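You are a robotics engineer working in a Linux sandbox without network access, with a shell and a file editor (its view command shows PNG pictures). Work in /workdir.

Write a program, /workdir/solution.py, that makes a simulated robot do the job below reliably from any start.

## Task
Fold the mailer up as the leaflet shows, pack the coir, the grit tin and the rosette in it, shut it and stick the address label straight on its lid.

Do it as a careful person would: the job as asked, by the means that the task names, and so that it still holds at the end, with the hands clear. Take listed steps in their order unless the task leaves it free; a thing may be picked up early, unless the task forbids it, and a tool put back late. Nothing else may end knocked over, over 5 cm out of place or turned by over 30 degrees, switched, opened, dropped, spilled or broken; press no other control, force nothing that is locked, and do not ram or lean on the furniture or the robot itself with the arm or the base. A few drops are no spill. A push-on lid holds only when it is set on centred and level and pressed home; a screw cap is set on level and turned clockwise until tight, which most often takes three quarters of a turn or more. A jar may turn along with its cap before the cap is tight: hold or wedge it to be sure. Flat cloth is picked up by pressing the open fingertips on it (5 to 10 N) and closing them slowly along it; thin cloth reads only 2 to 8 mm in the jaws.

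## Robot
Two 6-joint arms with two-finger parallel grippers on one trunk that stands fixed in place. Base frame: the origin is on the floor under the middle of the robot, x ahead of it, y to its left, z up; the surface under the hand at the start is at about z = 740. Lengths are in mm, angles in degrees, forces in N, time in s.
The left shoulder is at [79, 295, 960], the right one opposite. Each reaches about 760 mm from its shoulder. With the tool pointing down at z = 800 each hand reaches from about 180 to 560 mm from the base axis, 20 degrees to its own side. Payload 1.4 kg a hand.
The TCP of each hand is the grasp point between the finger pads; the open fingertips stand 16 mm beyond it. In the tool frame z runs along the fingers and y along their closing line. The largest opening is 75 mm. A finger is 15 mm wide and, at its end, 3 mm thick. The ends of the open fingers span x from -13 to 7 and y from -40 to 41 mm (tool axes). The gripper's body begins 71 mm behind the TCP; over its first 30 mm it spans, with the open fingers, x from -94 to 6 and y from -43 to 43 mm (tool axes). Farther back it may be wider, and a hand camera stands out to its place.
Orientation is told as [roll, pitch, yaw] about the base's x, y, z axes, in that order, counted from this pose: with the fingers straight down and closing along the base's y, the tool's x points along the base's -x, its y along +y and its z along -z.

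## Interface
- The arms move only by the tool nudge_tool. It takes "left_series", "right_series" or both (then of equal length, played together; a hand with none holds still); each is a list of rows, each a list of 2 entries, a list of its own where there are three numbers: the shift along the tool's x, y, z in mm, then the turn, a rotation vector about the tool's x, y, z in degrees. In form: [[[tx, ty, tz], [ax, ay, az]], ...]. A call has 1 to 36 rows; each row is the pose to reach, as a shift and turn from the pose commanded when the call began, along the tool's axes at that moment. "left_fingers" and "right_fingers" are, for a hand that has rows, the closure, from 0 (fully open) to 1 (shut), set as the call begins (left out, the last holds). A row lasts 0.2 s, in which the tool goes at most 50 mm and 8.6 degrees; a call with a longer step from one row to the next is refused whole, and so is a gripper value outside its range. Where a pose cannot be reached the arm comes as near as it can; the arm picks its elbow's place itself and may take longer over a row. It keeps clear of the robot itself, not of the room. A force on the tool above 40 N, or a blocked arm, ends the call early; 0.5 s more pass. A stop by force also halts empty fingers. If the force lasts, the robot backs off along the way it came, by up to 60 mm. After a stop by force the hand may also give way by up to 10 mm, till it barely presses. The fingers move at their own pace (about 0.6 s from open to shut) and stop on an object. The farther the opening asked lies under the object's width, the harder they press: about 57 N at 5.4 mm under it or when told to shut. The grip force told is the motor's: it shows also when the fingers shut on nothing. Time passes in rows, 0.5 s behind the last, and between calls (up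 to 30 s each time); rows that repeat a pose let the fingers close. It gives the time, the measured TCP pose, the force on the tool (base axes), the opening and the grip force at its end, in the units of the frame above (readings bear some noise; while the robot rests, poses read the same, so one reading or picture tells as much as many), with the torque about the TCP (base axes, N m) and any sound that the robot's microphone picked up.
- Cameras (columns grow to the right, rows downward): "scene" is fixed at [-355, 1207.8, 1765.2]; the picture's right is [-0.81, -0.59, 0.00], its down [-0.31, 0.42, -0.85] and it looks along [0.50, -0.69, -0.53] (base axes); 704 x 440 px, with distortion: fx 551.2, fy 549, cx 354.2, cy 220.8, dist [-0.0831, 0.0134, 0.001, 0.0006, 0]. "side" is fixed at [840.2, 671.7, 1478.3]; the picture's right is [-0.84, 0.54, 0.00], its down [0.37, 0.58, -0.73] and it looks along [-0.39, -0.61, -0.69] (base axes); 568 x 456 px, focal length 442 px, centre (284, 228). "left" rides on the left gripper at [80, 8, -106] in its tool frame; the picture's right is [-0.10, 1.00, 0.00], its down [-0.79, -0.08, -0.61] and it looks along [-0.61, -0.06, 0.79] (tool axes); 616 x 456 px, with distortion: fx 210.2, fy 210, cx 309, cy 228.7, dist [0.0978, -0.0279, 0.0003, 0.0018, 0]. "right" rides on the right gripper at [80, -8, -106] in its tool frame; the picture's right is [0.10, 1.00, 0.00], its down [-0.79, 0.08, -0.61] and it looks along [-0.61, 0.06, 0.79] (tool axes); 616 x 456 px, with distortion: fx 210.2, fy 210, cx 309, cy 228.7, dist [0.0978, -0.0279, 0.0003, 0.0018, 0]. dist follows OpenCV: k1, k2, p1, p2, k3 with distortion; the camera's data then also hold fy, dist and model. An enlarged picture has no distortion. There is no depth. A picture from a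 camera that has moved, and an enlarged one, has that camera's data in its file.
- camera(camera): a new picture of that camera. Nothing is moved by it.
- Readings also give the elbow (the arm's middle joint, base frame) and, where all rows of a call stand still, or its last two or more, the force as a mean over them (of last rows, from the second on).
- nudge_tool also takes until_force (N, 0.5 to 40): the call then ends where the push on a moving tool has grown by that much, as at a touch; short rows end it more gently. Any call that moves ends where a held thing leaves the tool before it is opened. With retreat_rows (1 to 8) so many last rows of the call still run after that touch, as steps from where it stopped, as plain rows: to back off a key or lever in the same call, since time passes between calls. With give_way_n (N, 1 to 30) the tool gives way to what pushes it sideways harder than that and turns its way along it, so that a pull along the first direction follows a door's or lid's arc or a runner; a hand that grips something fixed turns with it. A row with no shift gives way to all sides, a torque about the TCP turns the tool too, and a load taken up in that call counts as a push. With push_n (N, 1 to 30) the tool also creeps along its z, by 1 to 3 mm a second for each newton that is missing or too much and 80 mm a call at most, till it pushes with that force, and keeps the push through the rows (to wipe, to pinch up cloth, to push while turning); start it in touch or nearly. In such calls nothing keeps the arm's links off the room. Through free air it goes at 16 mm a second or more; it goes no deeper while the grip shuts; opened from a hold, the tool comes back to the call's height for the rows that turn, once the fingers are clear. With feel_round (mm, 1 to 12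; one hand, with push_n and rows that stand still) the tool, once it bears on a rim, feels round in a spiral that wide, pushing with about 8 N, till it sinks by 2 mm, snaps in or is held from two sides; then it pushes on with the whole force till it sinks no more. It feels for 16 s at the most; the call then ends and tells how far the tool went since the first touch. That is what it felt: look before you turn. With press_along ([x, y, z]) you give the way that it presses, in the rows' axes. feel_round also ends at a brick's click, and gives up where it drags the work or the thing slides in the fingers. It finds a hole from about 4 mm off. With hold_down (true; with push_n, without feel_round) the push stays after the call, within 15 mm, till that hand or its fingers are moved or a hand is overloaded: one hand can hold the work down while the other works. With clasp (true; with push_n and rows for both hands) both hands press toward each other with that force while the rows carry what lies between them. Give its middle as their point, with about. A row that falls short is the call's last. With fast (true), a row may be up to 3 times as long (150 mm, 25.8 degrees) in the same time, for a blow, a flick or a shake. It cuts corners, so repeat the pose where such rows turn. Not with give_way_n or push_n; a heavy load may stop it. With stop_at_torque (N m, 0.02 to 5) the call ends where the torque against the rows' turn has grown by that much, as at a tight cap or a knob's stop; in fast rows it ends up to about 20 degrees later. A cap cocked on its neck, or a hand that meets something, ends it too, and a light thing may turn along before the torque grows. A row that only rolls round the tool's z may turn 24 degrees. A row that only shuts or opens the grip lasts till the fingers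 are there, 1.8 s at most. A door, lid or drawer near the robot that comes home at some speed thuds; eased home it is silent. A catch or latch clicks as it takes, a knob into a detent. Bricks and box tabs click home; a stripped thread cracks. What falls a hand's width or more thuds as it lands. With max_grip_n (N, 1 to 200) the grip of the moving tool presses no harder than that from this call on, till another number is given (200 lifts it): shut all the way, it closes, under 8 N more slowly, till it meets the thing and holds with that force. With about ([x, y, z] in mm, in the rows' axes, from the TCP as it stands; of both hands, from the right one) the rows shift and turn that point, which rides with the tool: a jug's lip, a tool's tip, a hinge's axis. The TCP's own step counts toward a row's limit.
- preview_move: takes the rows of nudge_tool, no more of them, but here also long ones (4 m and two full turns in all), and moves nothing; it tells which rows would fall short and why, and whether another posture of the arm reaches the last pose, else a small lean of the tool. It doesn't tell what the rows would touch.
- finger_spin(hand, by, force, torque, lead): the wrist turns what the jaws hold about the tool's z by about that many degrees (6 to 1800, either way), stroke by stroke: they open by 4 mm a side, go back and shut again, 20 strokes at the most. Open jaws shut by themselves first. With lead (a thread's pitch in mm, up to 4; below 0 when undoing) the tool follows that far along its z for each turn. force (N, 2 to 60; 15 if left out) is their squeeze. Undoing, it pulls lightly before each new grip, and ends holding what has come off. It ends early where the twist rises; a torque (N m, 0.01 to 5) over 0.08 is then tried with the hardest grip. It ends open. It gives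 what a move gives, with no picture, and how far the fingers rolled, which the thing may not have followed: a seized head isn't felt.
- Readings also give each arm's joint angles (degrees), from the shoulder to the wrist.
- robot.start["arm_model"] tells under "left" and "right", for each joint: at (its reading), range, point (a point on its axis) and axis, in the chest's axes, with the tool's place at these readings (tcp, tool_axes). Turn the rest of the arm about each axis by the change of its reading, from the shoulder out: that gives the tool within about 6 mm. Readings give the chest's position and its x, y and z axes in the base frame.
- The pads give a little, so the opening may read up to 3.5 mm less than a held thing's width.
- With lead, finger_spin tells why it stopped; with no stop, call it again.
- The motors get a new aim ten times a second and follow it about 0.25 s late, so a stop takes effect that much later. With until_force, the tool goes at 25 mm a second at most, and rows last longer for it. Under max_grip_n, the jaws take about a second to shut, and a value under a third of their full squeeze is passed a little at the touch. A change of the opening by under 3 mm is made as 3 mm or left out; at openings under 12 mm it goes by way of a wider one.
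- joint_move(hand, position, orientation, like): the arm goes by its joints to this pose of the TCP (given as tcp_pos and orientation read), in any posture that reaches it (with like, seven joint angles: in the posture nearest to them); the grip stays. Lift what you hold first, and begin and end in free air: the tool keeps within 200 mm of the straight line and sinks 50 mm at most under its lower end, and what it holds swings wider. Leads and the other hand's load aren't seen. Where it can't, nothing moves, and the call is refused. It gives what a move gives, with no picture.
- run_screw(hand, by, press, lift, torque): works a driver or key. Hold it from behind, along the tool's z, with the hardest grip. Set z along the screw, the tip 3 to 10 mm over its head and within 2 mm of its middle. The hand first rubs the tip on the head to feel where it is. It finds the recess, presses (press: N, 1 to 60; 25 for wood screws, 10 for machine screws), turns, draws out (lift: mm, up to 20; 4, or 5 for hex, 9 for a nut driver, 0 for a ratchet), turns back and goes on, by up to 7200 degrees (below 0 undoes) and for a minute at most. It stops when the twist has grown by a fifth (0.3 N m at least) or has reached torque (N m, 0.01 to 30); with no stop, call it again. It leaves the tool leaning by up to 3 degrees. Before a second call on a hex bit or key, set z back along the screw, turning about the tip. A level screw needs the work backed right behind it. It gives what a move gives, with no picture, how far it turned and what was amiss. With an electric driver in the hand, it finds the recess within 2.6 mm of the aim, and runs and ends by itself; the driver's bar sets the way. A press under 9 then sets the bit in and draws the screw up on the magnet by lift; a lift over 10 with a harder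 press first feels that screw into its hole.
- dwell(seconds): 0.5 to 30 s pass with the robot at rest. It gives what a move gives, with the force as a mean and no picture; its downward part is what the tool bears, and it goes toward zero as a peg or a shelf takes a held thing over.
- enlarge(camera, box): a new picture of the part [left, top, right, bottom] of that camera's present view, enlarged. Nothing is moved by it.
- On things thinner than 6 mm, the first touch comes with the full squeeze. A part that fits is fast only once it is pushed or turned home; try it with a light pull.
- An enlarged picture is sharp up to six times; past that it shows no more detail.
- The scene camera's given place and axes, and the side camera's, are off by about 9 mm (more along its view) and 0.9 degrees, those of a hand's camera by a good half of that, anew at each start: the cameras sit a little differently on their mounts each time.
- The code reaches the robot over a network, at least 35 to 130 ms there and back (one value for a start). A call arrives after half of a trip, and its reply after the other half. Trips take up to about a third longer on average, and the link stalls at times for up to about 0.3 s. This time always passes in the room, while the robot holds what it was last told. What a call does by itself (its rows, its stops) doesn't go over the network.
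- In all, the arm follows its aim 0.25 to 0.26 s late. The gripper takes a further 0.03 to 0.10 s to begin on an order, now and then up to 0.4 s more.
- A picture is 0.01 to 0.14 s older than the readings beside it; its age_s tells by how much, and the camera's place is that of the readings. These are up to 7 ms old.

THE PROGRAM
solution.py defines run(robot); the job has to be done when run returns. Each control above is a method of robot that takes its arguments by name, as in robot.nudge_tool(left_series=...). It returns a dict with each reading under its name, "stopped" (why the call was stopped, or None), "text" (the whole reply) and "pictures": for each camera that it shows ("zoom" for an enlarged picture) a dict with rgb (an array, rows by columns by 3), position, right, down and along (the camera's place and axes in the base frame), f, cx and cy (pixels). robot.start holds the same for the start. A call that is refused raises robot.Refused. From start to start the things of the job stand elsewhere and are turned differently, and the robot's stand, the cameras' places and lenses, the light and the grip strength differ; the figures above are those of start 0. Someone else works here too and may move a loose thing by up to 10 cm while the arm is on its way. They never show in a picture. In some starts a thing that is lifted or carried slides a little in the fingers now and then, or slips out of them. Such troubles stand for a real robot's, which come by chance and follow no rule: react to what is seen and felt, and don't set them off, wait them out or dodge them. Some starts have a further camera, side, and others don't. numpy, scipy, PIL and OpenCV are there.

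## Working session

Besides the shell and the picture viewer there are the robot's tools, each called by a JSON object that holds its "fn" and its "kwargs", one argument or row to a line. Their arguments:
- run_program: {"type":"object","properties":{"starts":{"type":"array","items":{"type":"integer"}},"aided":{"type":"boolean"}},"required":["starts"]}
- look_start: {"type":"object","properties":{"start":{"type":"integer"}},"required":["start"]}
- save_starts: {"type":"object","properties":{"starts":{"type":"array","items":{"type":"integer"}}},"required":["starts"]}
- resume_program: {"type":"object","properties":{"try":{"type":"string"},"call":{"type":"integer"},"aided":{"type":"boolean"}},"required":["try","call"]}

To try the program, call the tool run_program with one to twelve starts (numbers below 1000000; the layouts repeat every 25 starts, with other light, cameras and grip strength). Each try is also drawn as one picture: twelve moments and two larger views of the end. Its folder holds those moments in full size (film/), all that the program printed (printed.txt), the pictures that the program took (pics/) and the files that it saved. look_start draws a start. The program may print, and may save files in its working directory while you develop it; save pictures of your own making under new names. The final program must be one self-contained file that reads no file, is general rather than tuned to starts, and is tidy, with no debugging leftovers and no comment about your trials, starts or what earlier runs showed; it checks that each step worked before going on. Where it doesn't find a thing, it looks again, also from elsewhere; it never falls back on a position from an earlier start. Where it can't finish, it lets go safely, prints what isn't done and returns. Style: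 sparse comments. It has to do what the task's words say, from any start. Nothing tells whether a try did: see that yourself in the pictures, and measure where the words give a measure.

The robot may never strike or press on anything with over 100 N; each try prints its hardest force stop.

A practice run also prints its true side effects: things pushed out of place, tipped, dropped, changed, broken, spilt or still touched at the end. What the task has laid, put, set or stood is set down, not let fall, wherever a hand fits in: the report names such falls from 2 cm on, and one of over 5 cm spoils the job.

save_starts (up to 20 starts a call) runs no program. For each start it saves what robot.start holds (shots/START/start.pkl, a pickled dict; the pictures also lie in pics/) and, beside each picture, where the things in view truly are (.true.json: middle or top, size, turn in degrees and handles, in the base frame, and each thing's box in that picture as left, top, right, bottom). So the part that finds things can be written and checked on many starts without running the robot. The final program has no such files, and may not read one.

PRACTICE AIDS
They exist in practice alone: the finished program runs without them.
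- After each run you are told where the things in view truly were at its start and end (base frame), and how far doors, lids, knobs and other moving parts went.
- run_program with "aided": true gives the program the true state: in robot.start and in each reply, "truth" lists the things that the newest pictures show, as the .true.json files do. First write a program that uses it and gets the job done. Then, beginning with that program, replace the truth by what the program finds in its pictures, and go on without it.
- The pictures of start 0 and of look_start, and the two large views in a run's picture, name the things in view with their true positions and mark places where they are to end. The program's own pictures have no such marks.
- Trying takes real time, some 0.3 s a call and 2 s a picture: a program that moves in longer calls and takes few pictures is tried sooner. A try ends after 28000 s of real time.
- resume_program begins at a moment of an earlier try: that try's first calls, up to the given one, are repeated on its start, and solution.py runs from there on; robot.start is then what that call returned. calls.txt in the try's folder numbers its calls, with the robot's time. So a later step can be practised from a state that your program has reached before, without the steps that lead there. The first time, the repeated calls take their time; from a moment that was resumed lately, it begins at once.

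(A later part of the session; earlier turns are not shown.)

```bash
cd /workdir && wc -l job.py eye.py bot.py see.py kin.py && cat job.py
```

```text
  674 job.py
  110 eye.py
  207 bot.py
  257 see.py
   55 kin.py
 1303 total
from eye import *
def clearance(B,M,points):
    "How far the things around stay from points that are given in the axes of M."
    P=points@M.R.T+M.o
    d=np.array([abs((P-F.o)@F.R)-size for F,size in B.things])
    return (norm(np.maximum(d,0),2)+np.minimum(d.max(2),0)).min(initial=25)
def flaps(B):
    "Points on the low parts that stand out at the mailer's sides, in its axes."
    M=B.place; card=(B.box.edges(M.o)[0]-M.o)@M.R
    return card[(card[:,2]<60)&(abs(card[:,1])>104)]
def partway(M,T,k): return Frame(*(M.o+(T.o-M.o)*k)[:2],M.yaw+(T.yaw-M.yaw)*k)
def detour(B,T,pose):
    "A place halfway to T by which the mailer, and a hand that holds it in this pose, keep off the things around."
    M=B.place; half=partway(M,T,.5); p,A=pose(ROOM); parts=flaps(B),HAND@A.T+p-ROOM.o
    def free(b): return sum(clearance(B,partway(half.moved(0,b),end,k),part) for end in (M,T) for k in (0,.3,.6) for part in parts)-abs(b)/3
    return half.moved(0,max(range(-30,31,10),key=free))
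def spot(B,x,poses,turn=20,yaw=0,spare=5,slack=0):
    """The place near x and yaw where the mailer and the hands are clear of the things around, and the
    poses are within reach. The present place will do if it is worse by no more than slack."""
    now=B.place; card=flaps(B)
    hands=np.concatenate([HAND@T.T+p-ROOM.o for _,(p,T) in poses(ROOM)]); hands=hands[(hands[:,2]<88)&(abs(hands[:,1])>120)]
    def crowding(M):
        free=clearance(B,M,card)
        return -free+3*max(8-free,0)+.1*abs(M.o[1])+.7*abs(M.yaw-yaw)+.4*abs(M.o[0]-x)-slack*(M is now)
    places=[now]+[Frame(x+dx,y,a) for dx in (-45,-30,-15,0,15) if x+dx>=280 for y in range(-130,141,10) for a in range(-turn,turn+1,4)]; best=np.inf,None
    for cost,M in sorted(zip(map(crowding,places),places),key=lambda c:c[0]):
        if cost>=best[0]: break
        cost+=2.5*max(0,12-clearance(B,M,hands))
        if cost>=best[0]: continue
        cost+=3*max(0,3-min(clearance(B,partway(now,M,k),card) for k in (.3,.65)))
        cost+=4*max(0,spare-min(B.margin(h,pose) for h,pose in poses(M)))
        if cost<best[0]: best=cost,M
    best[1].cost=best[0]
    return best[1]
def drag(B,T,a,b,z=0,out=0):
    "Two fingertips press on the card and slide it to T."
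    def P(F,h,up,pitch=None):
        A=rv((0,-(pitches[h] if pitch is None else pitch),0))@rv((-SG[h]*out,0,0))@DOWN
        return F.o+F.axes(h)@(a,b,z+up)-A@TIP,A
    pitches={h:max((0,10,20,30),key=lambda v:min(8,B.margin(h,P(B.place,h,90,v),P(T,h,70,v)))) for h in SG}
    for _ in range(3):
        B.travel({h:P(B.place,h,90) for h in SG},{L:0,R:0}); M=look(B,L)
        if norm(P(M,L,90)[0]-B.cmd[L][0])<25: break
    B.go({h:P(M,h,14) for h in SG},rest=1)
    for h in SG: B.feel(h)
    goal={h:B.pose(h)[0]+P(T,h,0)[0]-P(M,h,0)[0] for h in SG}
    for _ in range(3):
        d={h:(goal[h]-B.pose(h)[0])*(1,1,0) for h in SG}; far=max(map(norm,d.values())); n=int(far/12)+1
        if far<5: break
        B.shift({h:[d[h]*min(1,i/n) for i in range(1,n+2)] for h in SG},push_n=6,along=-UP)
    for h in SG: B.level(h)
    B.shift({h:[UP*z for z in (4,15,40,70)] for h in SG}); B.sync(L,R); B.expect(T)
    B.travel({h:lookout(T,h) for h in SG}); look(B,L,15)
def holding(B,h): return 1<B.width(h)<14
def off(M,T): return norm(M.o-T.o)+3*abs(M.yaw-T.yaw)
def pry_pose(M,h,z,roll=0):
    return turned(M(h,(206,162,z),lean(-15.6,5.7),pad=(0,37.5,0)),M.o+M.axes(h)@(206,95,0),M.R[:,0]*SG[h]*roll)
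def pry(B,h,bias):
    "One fingertip pins the lid, the other bears on the wing's edge, and the hand rolls the wing up."
    P=lambda M,z: pry_pose(M,h,z)
    M=approach(B,h,lambda M:P(M,80),75); B.go({h:P(M,22)},rest=1); B.settle(h); B.go({h:P(M,10)}); B.feel(h)
    inward=-M.axes(h)[:,1]; axis=np.cross(UP,inward); half=vec(0,37.5*np.sign(B.cmd[h][1][:,1]@inward),0); p=B.pose(h)[0]
    B.shift({h:[inward*min(24,5*i) for i in range(1,8)]},push_n=3,along=-UP)
    B.shift({h:[-inward*(18-(B.pose(h)[0]-p)@inward)]*2},push_n=3,along=-UP)
    press=dict(push_n=21,along=-UP); B.shift({h:[0*UP]*5},**press)
    for _ in range(12):
        if vec(*B.last[h+'_moment'])@axis<-.0075*B.force(h)[2]: break
        B.turn(h,axis,1.2,TIP-half,**press)
    if bias: B.turn(h,axis,bias,TIP-half,**press)
    B.jaws(h,0,6,max_grip_n=9,**press)
    held=B.width(h)>62
    if held: B.turn(h,axis,36,TIP+half,**press)
    B.jaws(h,75,max_grip_n=200); B.sync(h); B.shift({h:[(UP-inward*.4)*z for z in (4,8,12,25,40)]}); B.sync(h)
    return held
def wing_pose(M,h,wall,lid,wing,skew=0,r=69,out=0,z=0):
    "The hand on its wing; wall and lid count from the table, and skew turns it in the wing's plane."
    run=vec(cd(lid),0,sd(lid)); across=vec(0,cd(wing),0)+vec(-sd(lid),0,cd(lid))*sd(wing)
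    return M(h,vec(64+69*cd(wall),93+out,1.5+69*sd(wall)+z)+r*run+56*across,across*cd(skew)+run*sd(skew),-run,vec(-3,0,-2))
def pinch_wing(B,h):
    "Slides a finger under the wing that has been pried up, and closes on it."
    M=approach(B,h,lambda M:wing_pose(M,h,0,0,35,out=45,z=75),46,**{h+'_wing':8}); inward=-M.axes(h)[:,1]
    P=lambda out,z=0: wing_pose(M,h,0,0,35,out=out,z=z); lacking=lambda: (P(0)[0]-B.pose(h)[0])@inward
    B.go({h:[P(32,30),P(32,8)]},{h:46},rest=1); B.settle(h); B.feel(h,4)
    for _ in range(3):
        B.sync(h); B.go({h:lifted(B.cmd[h],3.5)},rest=1); B.settle(h); B.shift({h:[inward*lacking()*min(1,i/5) for i in range(1,7)]})
        if lacking()<6: break
    B.jaws(h,0,4); B.cmd[h]=P(0)[0]+B.cmd[h][0]-B.pose(h)[0],B.cmd[h][1]
def pin_pose(M,h,z): return M(h,(-32,35,z),lean(-18,10),0)
def wing_spot(B,h,slack=0):
    grips=[(0,0,35,0,69,32,8),(0,0,35,0,69,45,75),(12,12,33),(25,25,30),(45,45,26,3),(70,70,20,10),(46,46,18,16)]
    return spot(B,310,lambda M:[(h,pry_pose(M,h,12,44)),(OTHER[h],pin_pose(M,OTHER[h],0))]+[(h,wing_pose(M,h,*v)) for v in grips],slack=slack)
def crease_spot(B,h):
    o=OTHER[h]; grips=[(46,46,18,16),(144,144,-10,32,69,0,-10),(160,138,-10,32,66,0,-4),(158,102,4,26,66),(100,80,6,26,66,0,14)]
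    return spot(B,405,lambda M:[(h,wing_pose(M,h,*v)) for v in grips]+[(o,crease_pose(M,o,22,50,56))],yaw=4*SG[h])
def crease_pose(M,h,a,b,z,ahead=7): return M(h,(a,b,z),lean(ahead,5),0)
def crease_view(M,h): return M(h,(40,220,130),lean(-3,5),0)
def grip_wing(B,h):
    "Takes the wing where it stands in the air, unless the hand has it."
    for _ in range(3):
        if holding(B,h): return
        B.jaws(h,44); B.go({h:drawn(B.cmd[h],45)}); M=review(B,h,shift=15,back=20,lid=15,**{h+'_wing':10}); wall=B.box.A['back']; lid=wall+B.box.A['lid']
        pose=wing_pose(M,h,wall,lid,B.box.A[h+' wing'],np.interp(lid,(25,46,90),(3,16,26)),66)
        B.travel({h:drawn(pose,50)},{h:44}); B.go({h:pose},step=15,rest=1); B.settle(h); B.jaws(h,0)
    need(holding(B,h),'the wing cannot be held')
def take_wing(B):
    "Gets a wing between one hand's fingers."
    B.first=h=B.first or min(SG,key=lambda h:wing_spot(B,h).cost+crease_spot(B,h).cost)
    if B.box.A['back']>14: return grip_wing(B,h)
    for bias in (0,1.2,2.4,0,-1.2,1.2):
        for _ in range(4):
            T=wing_spot(B,h,8)
            if off(B.place,T)<10: break
            drag(B,T,10,135)
        if not pry(B,h,bias): continue
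        B.expect(**{h+'_wing':12}); pinch_wing(B,h)
        if holding(B,h): return
        B.jaws(h,46); B.go({h:lifted(drawn(B.cmd[h],40),60)}); review(B,h,**{h+'_wing':8})
    raise Failed('the blank could not be lifted')
def raise_back(B):
    "Swings the back wall up by the wing while the other hand pins the base."
    h=B.first; o=OTHER[h]; M=B.place; wall=B.box.A['back']
    G=lambda angle,wing,skew=0,**k: wing_pose(M,h,angle,angle,wing,skew,**k)
    H=lambda z: pin_pose(M,o,z)
    B.travel({o:H(70)},{o:0})
    if wall<35:
        B.go({o:H(14)},rest=1); B.hold(o,22)
        B.go({h:[G(*v) for v in [(12,33),(25,30),(45,26,3),(70,20,10),(90,15,22),(70,16,20),(46,18,16)] if v[0]>wall]},step=12,rest=1); B.unhold(o,30*UP)
    wall=np.clip(wall,46,70); B.expect(back=wall-8); need(holding(B,h),'the wing slipped out')
    M=crease_spot(B,h); held=lambda F: wing_pose(F,h,wall,wall,18,16); via=detour(B,M,held)
    B.go({h:[held(via),held(M)],o:[pin_pose(via,o,40),H(40)]},step=15,rest=1)
    lag=(held(M)[0]-B.pose(h)[0])@M.R[:,0]; M=M.moved(-np.clip(lag-4,0,20)); B.go({o:H(14)},rest=1); B.hold(o,22)
    print('lag',lag,M.o,M.yaw,via.o)  #D
    B.go({h:[G(70,16,22),G(90,10,30),G(104,0,32),wing_pose(M,h,117,104,0,32,z=-6)]},step=12,rest=1); B.unhold(o,M.axes(o)@(-12,10,25))
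    B.go({o:[M(o,(-55,120,60),lean(-20,10),0),M(o,(-45,210,130),lean(-14,8),0)]})
    B.go({h:[G(125,-5,32,z=-10),B.eased(h,G(144,-10,32,z=-10),2)],o:crease_view(M,o)},step=16,rest=1)
    B.expect(M,back=60,lid=0,**{h+'_wing':0}); need(holding(B,h),'the wing slipped out')
def swung_over(B,h):
    "Looks how far the back wall has swung over; the lid may have bent in its stead."
    cam=B.shot(OTHER[h]).view(B.err); M=B.place; fits=[]
    for wall,lid in ((137,8),(98,57)):
        B.expect(M,back=wall,lid=lid,**{h+'_wing':-5}); fits.append(follow(cam,B.box,12,back=10,lid=12,**{h+'_wing':8}))
    box,share=max(fits,key=lambda f:f[1])
    B.judge(OTHER[h],cam,12,0,{'back':10,'lid':12,h+'_wing':8},box,share)  #D
    B.expect(back=60,lid=0); need(share>.17,'the mailer is not to be seen as it should be'); B.expect(Frame(*box.o[:2],logR(box.R)[2]))
    return box.A['back']>97
def crease_back(B):
    "Presses the back wall nearly flat, so that it springs back to upright."
    h=B.first; o=OTHER[h]
    G=lambda wall,lid,wing=-10,force=0,z=0,skew=32: lead(h,wing_pose(M,h,wall,lid,wing,skew,66,out,z),force*M.R@(sd(lid),0,-cd(lid)))
    P=lambda *v: crease_pose(M,o,*v)
    for again in range(3):
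        if again: B.go({h:G(144,138,z=-8),o:[P(20,50,70),P(22,60,120,0),crease_view(M,o)]},step=15,rest=1)
        need(holding(B,h) and swung_over(B,h),'the back wall does not swing over'); M=B.place; heights=[]
        out=(B.cmd[h][0]-wing_pose(M,h,144,144,-10,32)[0])@M.axes(h)[:,1]; B.expect(back=75); B.go({o:[P(22,50,110,0),P(22,50,56)]},rest=1)
        for wall,force in ((142,3),(156,7),(167,6),(173,6),(178,5)):
            B.go({h:G(min(wall,160),138,z=-4),o:lead(o,P(64+57*cd(wall),50,2+60*sd(wall)),M.R@(-force,0,-2*force),TIP)},step=5,rest=1)
            heights.append(B.tip(o)[2]-TABLE)
        if min(heights)<32: break
    need(min(heights)<50,'the back wall cannot be pressed down')
    B.go({h:[G(158,120,-3,3),G(158,102,4,4,skew=26)]},step=8,rest=1)
    B.go({h:[G(155,124,-2,skew=26),G(138,122,0,skew=26)],o:[B.cmd[o],P(20,50,60)]},step=12); B.go({o:[P(40,70,110,0),P(90,230,130,0)]})
    B.go({h:[G(120,100,4,0,8,26),G(100,80,6,0,14,26)]},step=12,rest=1); B.expect(M,back=85,lid=-22,left_back_ear=-38,right_back_ear=-38,**{h+'_wing':2})
def wall_pose(M,h,angle,wall=None,depth=34,width=0):
    "The hand at an angle to the base, with the front wall's edge on the lower finger."
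    wall=angle if wall is None else wall; up=vec(-cd(angle),0,sd(angle))
    return M(h,vec(-64-69.5*cd(wall),52,1.5+69.5*sd(wall))-depth*up+width/2*vec(sd(angle),0,cd(angle)),up*cd(24)+(0,sd(24),0),0)
def reared(M,angle):
    "The box tipped backward about the foot of its back wall."
    F=M.moved(); F.o,F.R=turned((M.o,M.R),M.o+64*M.R[:,0],M.R[:,1]*angle)
    return F
def rear_pose(M,h,angle,z=10): return wing_pose(M,h,80-angle,56-angle,5,26,66,z=z)
def front_poses(M,h):
    o=OTHER[h]; F=reared(M.moved(-10),12)
    return [(h,rear_pose(M,h,17)),(h,drawn(rear_pose(M,h,17),42)),(o,wall_pose(F,o,52,0,0,56)),(o,wall_pose(F,o,52)),(o,wall_pose(M.moved(10),o,91))]
def front_edge(B,h):
    "How high the front wall's edge stands over the table."
    wall=B.box.A['front']
    return (B.box.o+B.box.R@(-64-69.5*cd(wall),52*SG[h],69.5*sd(wall)))[2]-TABLE
def take_front(B,h):
    "Gets a finger under the front wall's edge and closes on it."
    F=B.place; F.o,F.R=B.box.o,B.box.R; pitch=np.degrees(np.arcsin(-F.R[2,0])); angle=max(50,62-pitch); wall=min(angle,B.box.A['front'])
    P=lambda *v: wall_pose(F,h,angle,*v); depth=min(34,(front_edge(B,h)-12)/sd(angle+pitch))
    B.travel({h:lifted(P(wall,0,56),40)},{h:75}); B.settle(h); B.go({h:[P(wall,0,56),P(wall,depth,58)]},step=12,rest=1)
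    for k,width in ((.25,45),(.55,24),(1,0)): B.insist({h:P(wall+(angle-wall)*k,34,width)},{h:width},rest=2)
    if not holding(B,h): B.jaws(h,75); B.leave(h,drawn(B.cmd[h],70))
    return holding(B,h)
def tip_back(B,h):
    "The box is tipped backward by the wing, so that the other hand can take the front wall."
    o=OTHER[h]; grip_wing(B,h); was=B.place; M=spot(B,380,lambda M:front_poses(M,h),32,12*SG[h]); half=partway(was,M,.5); z=18
    print(M.o,M.yaw,M.cost)  #D
    B.go({h:[rear_pose(half,h,-20,14),rear_pose(M,h,-10,14),rear_pose(M,h,5,14),rear_pose(M,h,17,z)]},step=12,rest=1)
    F=reared(M.moved(12),10); B.box=Mailer(F.o,F.R,B.box.A); B.expect(back=76,lid=-28)
    for attempt in range(4):
        need(holding(B,h),'the wing slipped out')
        B.travel({o:lifted(lookout(B.place,o),25)},{o:75}); look(B,o,18,5,front=2+4*attempt,back=6,lid=8,**{h+'_wing':7})
        print('edge',front_edge(B,o))  #D
        if front_edge(B,o)<36 and z<70: z+=min(36,52-front_edge(B,o)); B.go({h:rear_pose(M,h,17,z)},step=12,rest=1); B.box.o[2]+=12
        elif take_front(B,o): break
    B.jaws(h,36); B.go({h:drawn(B.cmd[h],42)},step=15); B.expect(B.place,back=86,lid=-23,**{h+'_wing':0})
def raise_front(B):
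    "Stands the front wall up, and keeps hold of it."
    h=B.first; o=OTHER[h]
    if B.box.A['front']<15: tip_back(B,h)
    else: take_front(B,o)
    need(holding(B,o),'the front wall was missed'); M=B.place
    B.go({o:[lifted(wall_pose(M,o,76),12),wall_pose(M,o,91)]},step=10,turn=4,rest=1); B.expect(front=40); need(holding(B,o),'the front wall slipped out')
    B.expect(front=85); review(B,h,0,shift=15,front=7,back=6,lid=6,**{h+'_wing':8})
def tow(B,h,T):
    "Slides the box, held by a wall, to T."
    B.go({h:carried(B.cmd[h],B.place,T)},step=15,turn=4,rest=2); B.expect(T)
# For each angle of an ear: how far out and how high it is pushed, and the hand's heading and leans.
BACK_EAR=vec((-46,50,26,268,5,48),(0,47,24,272,12,47),(30,45,25,268,0,48),(50,42,31,264,-28,49),(70,39,35,238,-37,28),(90,36,36,197,-34,22),(170,44,36,198,-37,20))
FRONT_EAR=vec((0,42,36,208,-8,8),(90,42,36,208,-12,15),(170,44,36,208,0,21))
def ear_pose(M,h,end,wall,angle,gap=4,force=0,beyond=0,up=0):
    "end is -1 for a front ear and 1 for a back ear."
    angles,*table=(BACK_EAR if end>0 else FRONT_EAR).T; r,z,cam,ahead,out=(np.interp(angle,angles,v) for v in table); r+=beyond
    n=vec(-end*cd(angle),-sd(angle),0); p=vec(end*(64+z*cd(wall)/sd(wall)-r*sd(angle)),100+r*cd(angle),z+up)-n*gap
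    return lead(h,M(h,p,lean(ahead,out),cam,vec(4,0,16)),M.axes(h)@n*force)
def ear_poses(M,h):
    return [(h,ear_pose(M,h,end,88,*v)) for end,*v in ((1,-46,28,0,42),(1,-20),(1,0),(1,30),(1,50),(1,80),(1,176),(-1,0,24),(-1,176))]
def fold_ear(B,h,end,again):
< truncated lines 229-446 >
...     except Failed as trouble:
            print(trouble)  #D
            B.jaws(L,min(75,B.width(L)+12),max_grip_n=200); rise(B)
        left=[name for name in unpacked(B) if astray(B,name)]
        if not left: return
    raise Failed('not packed: '+', '.join(left))
def lid_angle(B): return B.box.A['back']+B.box.A['lid']-90
def on_lid(lid,u,v=0):
    "A point u along the lid from its hinge and v off its inner face; lid is counted from upright."
    return vec(64-u*sd(lid)-v*cd(lid),0,70+u*cd(lid)-v*sd(lid))
def hold_front(B,h,b,out):
    P=lambda M,z,a=-63: M(h,(a,b,z),lean(0,out),0)
    M=approach(B,h,lambda M:P(M,120,-80),30); B.go({h:[P(M,85),P(M,45)]},rest=1); B.settle(h); B.jaws(h,0)
    need(B.width(h)>1,'the front wall was missed')
def leave_front(B,h):
    B.jaws(h,30); B.sync(h); B.shift({h:[B.place.axes(h)@(-z/8,z/3,z) for z in (10,30,50,80,110)]}); B.travel({h:lookout(B.place,h)})
def turn_wing(B,h):
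    "Pinches a wing and turns it forward."
    M=B.place; lid=lid_angle(B); wing=max(B.box.A[h+' wing'],-lid/2); P=lambda lid,wing: wing_pose(M,h,90,90+lid,wing,38,72)
    B.travel({h:drawn(P(lid,wing),60)},{h:44}); B.go({h:P(lid,wing)},rest=1); B.jaws(h,0)
    if B.width(h)>1: B.go({h:[P(lid+(8-lid)*k,wing+(104-wing)*k) for k in (.25,.5,.75,1)]+[P(4,80),P(0,56)]},step=12,rest=1)
    B.jaws(h,30); B.leave(h,drawn(B.cmd[h],55))
    B.expect(lid=lid/2+90-B.box.A['back'],**{h+'_wing':45}); review(B,h,0,shift=12,lid=8,**{h+'_wing':22})
def squeeze_wing(B,h):
    "The front finger pushes a wing inward, and the jaws press it onto the lid."
    M=B.place; lid=lid_angle(B); run=on_lid(lid,1)-on_lid(lid,0)
    def P(b,ahead,width,force=0):
        pose=M(h,on_lid(lid,64,ahead-width/2)+(0,b,0),run*sd(24)+(0,cd(24),0),-run)
        return lead(h,pose,M.axes(h)@(0,-force,0),TIP)
    B.travel({h:drawn(P(150,36,60),45)},{h:60}); B.go({h:P(150,36,60)},rest=1); B.settle(h); B.go({h:[P(75,34,60,2),P(54,26,60,2)]},step=10,rest=1)
    for b,ahead,width in ((49,22,42),(48,19,29),(48,15,19)): B.insist({h:P(b,ahead,width,1)},{h:width},rest=2)
    for b in (62,54,66):
        if B.width(h)>24: B.insist({h:P(b,20,38,1)},{h:B.width(h)+5},rest=1); B.insist({h:P(b,15,19,1)},{h:19-(b-48)/4},rest=2)
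    B.insist({h:P(56,28,46)},{h:46}); B.leave(h,[P(105,32,46),drawn(P(130,32,46),50)])
    B.expect(**{h+'_wing':85}); review(B,h,0,shift=12,lid=8,**{h+'_wing':22})
def fold_wing(B,h):
    review(B,h,0,lid=8,**{h+'_wing':8})
    for _ in range(5):
        if B.box.A[h+' wing']<40: turn_wing(B,h)
        elif B.box.A[h+' wing']<78: squeeze_wing(B,h)
    need(B.box.A[h+' wing']>70,'the '+h+' wing does not stay in')
def bring(B,h,T):
    "Tows the box to T while the other hand watches."
    for _ in range(3):
        if off(B.place,T)<12: return
        tow(B,h,T); review(B,OTHER[h],shift=12)
def fold_flaps(B):
    "One hand holds the front wall and keeps the box where the other hand reaches the flaps."
    B.travel({L:lookout(B.place,L)})
    if B.box.A['tuck']>66: return
    need(lid_angle(B)<35,'the lid is stuck half shut')
    if B.box.A['left wing']<70: hold_front(B,R,66,23); bring(B,R,Frame(378,5,5)); fold_wing(B,L); leave_front(B,R)
    hold_front(B,L,56,45); bring(B,L,Frame(380,20,-5)); fold_wing(B,R)
    for _ in range(4):
        if B.box.A['tuck']<44 or lid_angle(B)>-1: fold_tuck(B,R)
    bring(B,L,Frame(404,14,2)); leave_front(B,L); need(B.box.A['tuck']>30,'the tuck flap does not stay in')
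def way(angle): return vec(-sd(angle),0,cd(angle))
def tuck_pose(M,h,lid,angle):
    "The hand on the tuck flap, whose angle is counted from upright."
    out=np.interp(angle,[20,70],[38,28])
    return M(h,on_lid(lid,125)+30*way(angle)+(0,35,0),way(max(angle,3))*cd(out)+(0,sd(out),0),0)
def fold_tuck(B,h):
    "Bends the tuck flap in and the lid back, so that the lid springs to upright."
    M=review(B,h,56,lid=8,tuck=8); lid=lid_angle(B); now=lid+B.box.A['tuck']; P=lambda *v: tuck_pose(M,h,*v)
    B.travel({h:drawn(P(lid,now),70)}); B.go({h:P(lid,now)},rest=1); B.jaws(h,0)
    if B.width(h)>1: B.go({h:[P(-5,max(now,25)),P(-8,50),P(-12,76),P(-30,80),P(-10,62),P(-5,48)]},step=12,turn=5,rest=1)
    B.jaws(h,30); B.leave(h,drawn(B.cmd[h],70),rest=1); B.expect(lid=-10,tuck=50); review(B,h,shift=12,lid=8,tuck=22)
def shut_pose(M,h,lid,tuck,width,tilt,force=0,gap=2):
    "The near fingertip on the tuck flap."
    pose=M(h,on_lid(lid,125)+45*way(lid+tuck)-gap*way(lid+tuck+90)+(0,10,0),lean(-tilt,8),0,pad=way(tilt+90)*width/2)
    return lead(h,pose,M.R@way(lid+tuck+90)*force,TIP)
def pinch_tuck(B,h):
    "Pinches the tuck flap toward the lid. The lid is kept near upright, or the box would slide."
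    review(B,h,lid=6,tuck=8); lid=lid_angle(B); tuck=B.box.A['tuck']; bent=tuck>66; more=np.clip(lid-8,0,10)*bent
    start=lambda M: shut_pose(M,h,lid,tuck,75,lid+3 if bent else 28,0,12 if bent else 18)
    def pinch(*keys):
        for lid,bend,width,tilt,force in keys:
            if bend>tuck: B.insist({h:shut_pose(B.place,h,lid+more,bend,width,tilt+more,force)},{h:width},step=8,rest=1)
        B.expect(lid=lid+more+94-B.box.A['back'],tuck=bend-5)
        return glance(B,h,10,lid=6,tuck=12) and B.box.A['tuck']>bend-25
    M=approach(B,h,lambda M:drawn(start(M),35+25*bent),75,OTHER[h]); B.go({h:start(M)},rest=1); B.settle(h)
    if not bent:
        B.go({h:[shut_pose(M,h,*v) for v in ((lid+4,tuck,75,26),(max(17,lid+6),tuck+10,75,20,1),(max(15,lid),77,75,16,2))]},step=8,rest=1)
    elif lid>22:
        B.go({h:[shut_pose(M,h,v,tuck+4,75,v+3,1) for v in (lid,lid/2+8,16)]},step=8,rest=1)
        B.expect(lid=108-B.box.A['back']); glance(B,OTHER[h],12,lid=8,tuck=8)
    need(pinch((7,89,66,11,2),(3,103,56,7,2),(5,119,44,3,1.5)),'the tuck flap does not bend in')
    need(pinch((14,132,37,0,1),(22,140,34,0,0)),'the tuck flap sprang out')
def lower_lid(B,h):
    "Leads the pinched tuck flap in. The wings may push the box along as they enter."
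    for keys in [((34,12),(46,24))]+[((56,33),(64,40),(72,47))]*3:
        was=lid_angle(B); keys=[key for key in keys if key[0]>was]
        for lid,tilt in keys: B.insist({h:shut_pose(B.place,h,lid,140,34,tilt)},step=8,rest=1)
        if keys: B.expect(lid=lid+86-B.box.A['back'])
        glance(B,OTHER[h],12,lid=12,tuck=6); glance(B,h,4,lid=4,tuck=12)
        if B.sabotage_lid(): break  #D
        if lid_angle(B)>63: return
    # Back where it rests, the lid does not bear on the fingers as they let go.
    for lid,tilt in ((56,33),(42,20),(30,8),(20,0)):
        if .4<lid/max(1,lid_angle(B))<1: B.insist({h:shut_pose(B.place,h,lid,140,34,tilt)},step=8,rest=1)
    raise Failed('the lid does not come down')
def shut(B,h):
    "One hand holds the tuck flap in; the other presses the lid home."
    o=OTHER[h]; pinch_tuck(B,h); lower_lid(B,h); M=B.place
    Q=lambda lid,gap: M(o,on_lid(lid,55,-gap)+(0,45,0),lean(-3,25),0)
    B.travel({o:Q(72,70)},{o:0}); B.go({o:Q(72,2)},step=10,rest=1); B.insist({h:drawn(B.cmd[h],55)},step=8,rest=1)
    B.go({o:[Q(lid,-3) for lid in (80,86,92)]},step=5,rest=1); need(55<B.tip(o)[2]-TABLE<81,'the lid does not go home'); B.hold(o,15)
    B.go({h:lifted(carried(B.cmd[h],M,M.moved(0,SG[h]*60)),25)}); B.travel({h:lookout(M,h)}); B.unhold(o,70*UP)
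    B.expect(lid=85,tuck=90,left_wing=90,right_wing=90); review(B,o,shift=15,lid=14,tuck=8)
def press_lid(B,h):
    "Presses a nearly shut lid home near its front edge."
    M=B.place; lid=lid_angle(B); Q=lambda lid,gap: M(h,on_lid(lid,96,-gap)+(0,30,0),lean(-3,20),0)
    B.travel({h:Q(lid,65)},{h:0}); B.go({h:Q(lid,8)},rest=1); B.settle(h); B.go({h:Q(92,-3)},step=5,rest=1); B.hold(h,18); B.unhold(h,70*UP)
    B.expect(lid=177-B.box.A['back'],tuck=90); review(B,h,shift=10,lid=8,tuck=8)
def shut_box(B):
    if lid_angle(B)<66: shut(B,L)
    for _ in range(3):
        if 60<lid_angle(B)<85: press_lid(B,R)
    need(lid_angle(B)>82,'the lid does not stay shut'); B.expect(lid=180-B.box.A['back'],tuck=88)
def label_pose(F,slew,tilt,z,back=0,a=0,roll=0):
    "The right hand on the label's outer front corner, which is bent up by tilt at the height z."
    end=way(90-tilt); up=end*cd(slew)+(0,sd(slew),0); bend=vec(a-15.3,39,z)
    pose=F(R,bend+end*16+up*back,up,np.cross(way(-tilt),up))
    return turned(pose,F.o+F.axes(R)@(bend*(1,.45,1)),-roll*F.R[:,0])
PEEL=[(26,71,28),(22,71),(22,90,0,0,8),(24,150)]
def slews(B,F):
    "The angles by which the hand may slew outward at the feeder, the best first."
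    def cost(slew):
        poses=[label_pose(F,slew,*v) for v in PEEL]
        return abs(slew)/8-min(10,B.margin(R,*poses))+max(0,-B.off_wall(R,poses[0]))
    return sorted(range(-40,46,5),key=cost)
def stick_pose(M,slew,z,back=0):
    "The label's corner z over the lid. A hand that slews far is rolled, to keep it off the lid."
    roll=np.interp(z,(0,30),(.4*max(0,slew-15),-8))
    return label_pose(M,slew,24,70+z-22*sd(max(0,roll)),back,61.3-np.sqrt(61.3**2-min(z,30)**2),roll)
def press_pose(M,a,b,z): return M(L,(a,b,70+z),lean(5,20),0)
def watch_pose(M): return M(L,(50,105,175),lean(0,15))
def feeder_view(F): return F(R,(-35,0,165),lean(-10,0))
def choose_slew(B):
    "Looks at the label from close by, and picks the angle by which the hand slews outward to take it."
    park(B,L,R); F=close_in(B,R,'label',feeder_view,0); ranked=slews(B,F); B.things[0]=obstacles(B)[0]
    B.slew=next((v for v in ranked if all(B.reaches(R,label_pose(F,v,*pose)) for pose in PEEL)),ranked[0])
    print(B.slew,ranked[:4],'wall',B.wall,F.o,F.yaw)  #D
def label_spot(B):
    holds=lambda M:[stick_pose(M.moved(turn=turn),B.slew,*v) for v in ((70,),(2,),(2,40)) for turn in (-8,0)]
    return spot(B,410,lambda M:[(R,pose) for pose in holds(M)]+[(L,press_pose(M,32,-33,10)),(L,watch_pose(M))],52,slack=20)
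def turn_box(B):
    "Turns the shut box so that the hand with the label can reach its lid."
    choose_slew(B)
    for _ in range(2):
        if off(B.place,label_spot(B))<10: return
        for _ in range(3):
            T=label_spot(B)
            print(T.o,T.yaw,T.cost)  #D
            if off(B.place,T)<10: break
            drag(B,T,0,75,70,14)
        choose_slew(B)
def peel(B):
    "Pinches a corner of the label that stands over the feeder, and peels it up from there."
    F=B.seen['label']; P=lambda *v,**k: label_pose(F,B.slew,*v,**k)
    B.travel({R:P(35,110,30)},{R:36}); B.travel({R:P(*PEEL[0])}); B.settle(R); B.go({R:P(22,71)},step=10,rest=1); B.settle(R)
    B.go({R:P(22,75)},{R:14},rest=2); B.jaws(R,0,4); pinched=B.tip(R)[2]
    for z,roll in ((79,2),(83,4),(86,6),(88,8),(90,10),(92,12)):
        B.go({R:P(22,z,roll=roll)},step=10,rest=2)
        if B.tip(R)[2]>pinched+7: break
    for z in (96,104): B.go({R:P(22,z)},step=10,rest=2); need(B.force(R)[2]>-14,'the label does not come off')
    B.go({R:P(*PEEL[3])},step=12,turn=2)
def held_label(B,slew):
    "How far the label has shifted and turned in the fingers, or None if it is not seen there."
    (p,T),(p0,T0)=B.pose(R),label_pose(ROOM,slew,0,0); Q=T@T0.T
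    return slip(B.shot(L).view(B.err),p+Q@(ROOM.o+(-15.3,-39,0)-p0),Q)
def dab(B,M,*spots):
    for a,b in spots:
        B.go({L:[press_pose(M,a,b,24),press_pose(M,a,b,9)]},rest=1); B.feel(L,12); B.shift({L:[UP*z for z in (5,15,30,30)]}); B.sync(L)
def offer(B):
    "Brings the label over the lid; gives how it sits in the fingers, if it is seen there."
    B.go({R:lifted(B.cmd[R],max(0,950-B.cmd[R][0][2]))},step=15); review(B,L,0)
    M=approach(B,R,lambda M:stick_pose(M,B.slew,135),eye=L,step=20); B.go({R:stick_pose(M,B.slew,62)},step=15,rest=1); B.settle(R)
    B.travel({L:watch_pose(M)})
    return held_label(B,B.slew)
def stick(B):
    "Lays the label's far end on the lid, pins it and draws the fingers off the near end."
    found=offer(B)
    print('slip',found)  #D
    if found is None:
        F=B.seen['label']; B.travel({R:lifted(B.cmd[R],70),L:lookout(B.place,L)}); B.travel({R:lifted(feeder_view(F),55)},step=20)
        need(spy(B.shot(R).view(B.err),'label',FOOT['label'],F) is None,'the label stayed on the feeder'); found=offer(B)
    M=B.place; a,b,turn=(0,0,0) if found is None else found; P=lambda *v: stick_pose(M.moved(-a,-b),B.slew-turn,*v)
    B.go({R:P(55)},rest=1); B.settle(R); B.go({R:[P(z) for z in (44,36,28,20,11,2)]},step=3,rest=2)
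    B.travel({L:press_pose(M,32,0,50)}); dab(B,M,(32,0),(32,-33)); B.go({L:[press_pose(M,8,-33,18),press_pose(M,8,-33,8)]},rest=1); B.hold(L,15)
    B.jaws(R,12); B.hold(L,15); B.go({R:P(2,40)},step=5,rest=1); B.unhold(L,25*UP); B.go({R:P(65,50)}); B.travel({R:lookout(M,R)})
def press(B):
    "Dabs the label down all over and checks that it lies straight."
    M=approach(B,L,lambda M:press_pose(M,0,0,50),0,R); dab(B,M,(0,0),(32,33),(0,33),(-30,33),(-30,-33),(-30,0))
    B.go({L:press_pose(M,-30,0,60)}); M=review(B,L,lid=3); need(lid_angle(B)>82,'the lid has come open')
    F=spy(B.shot(L).view(B.err),'label',70,M,60)
    print('label',F and (M.local(L,F.o),F.yaw-M.yaw))  #D
    need(F and abs((F.yaw-M.yaw+90)%180-90)<8,'the label is not seen straight on the lid')
def prepare(B):
    B.box=survey(B)
    B.set_gauge(B.box)  #D
    scout(B,L,*GOODS); scout(B,R,'label'); B.things=obstacles(B)
def release(B):
    "Lets go with both hands and takes them clear."
    B.pressed.clear()
    for h in SG:
        if B.width(h)>1: B.jaws(h,75 if B.tip(h)[2]>TABLE+100 else min(75,B.width(h)+28),max_grip_n=200)
        B.sync(h); back=drawn(B.cmd[h],55 if B.tip(h)[2]<900 else 10)
        B.go({h:[B.eased(h,pose) for pose in (back,lifted(back,max(15,905-back[0][2])))]},step=15); B.sync(h)
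def take_stock(B):
    "Looks at a mailer that has been let go of, whose loose parts have sprung back."
    if not B.first: return
    A=B.box.A; B.expect(B.place); loose=dict(back=15,lid=12,left_wing=15,right_wing=15,tuck=12)
    if A['front']>15 and max(A['left inner'],A['right inner'])<80: A['front']=45; loose.update(front=20,left_front_ear=15,right_front_ear=15)
    if A['tuck']>70 and lid_angle(B)<82: A['lid']-=lid_angle(B)/2; A['tuck']*=.57; loose.update(lid=18,tuck=22)
    for h in (OTHER[B.first],B.first): review(B,h,shift=18,**loose)
STEPS={'finding the things':[prepare],
 'raising the back wall':[take_wing,raise_back,crease_back],
 'the front wall, the ears and the first side wall':[raise_front,first_ears,second_ears,first_side],
 'the second side wall':[second_side],
 'setting the box down':[to_packing],
 'packing':[pack],
 'shutting the box':[fold_flaps,shut_box],
 'sticking the label on':[turn_box,peel,stick],
 'pressing the label down':[press]}
def run(robot):
    "Works through the steps; after a failure it lets go, looks again and repeats the step."
    B=Bot(robot); todo=list(STEPS); failures=0
    while todo and failures<3:
        try:
            if failures: release(B); take_stock(B)
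            for stage in STEPS[todo[0]]: stage(B)
            todo.pop(0); failures=0
        except Exception as trouble:
            print(todo[0]+':',trouble); failures+=1
    if todo: print('not done:','; '.join(todo)); release(B)
```

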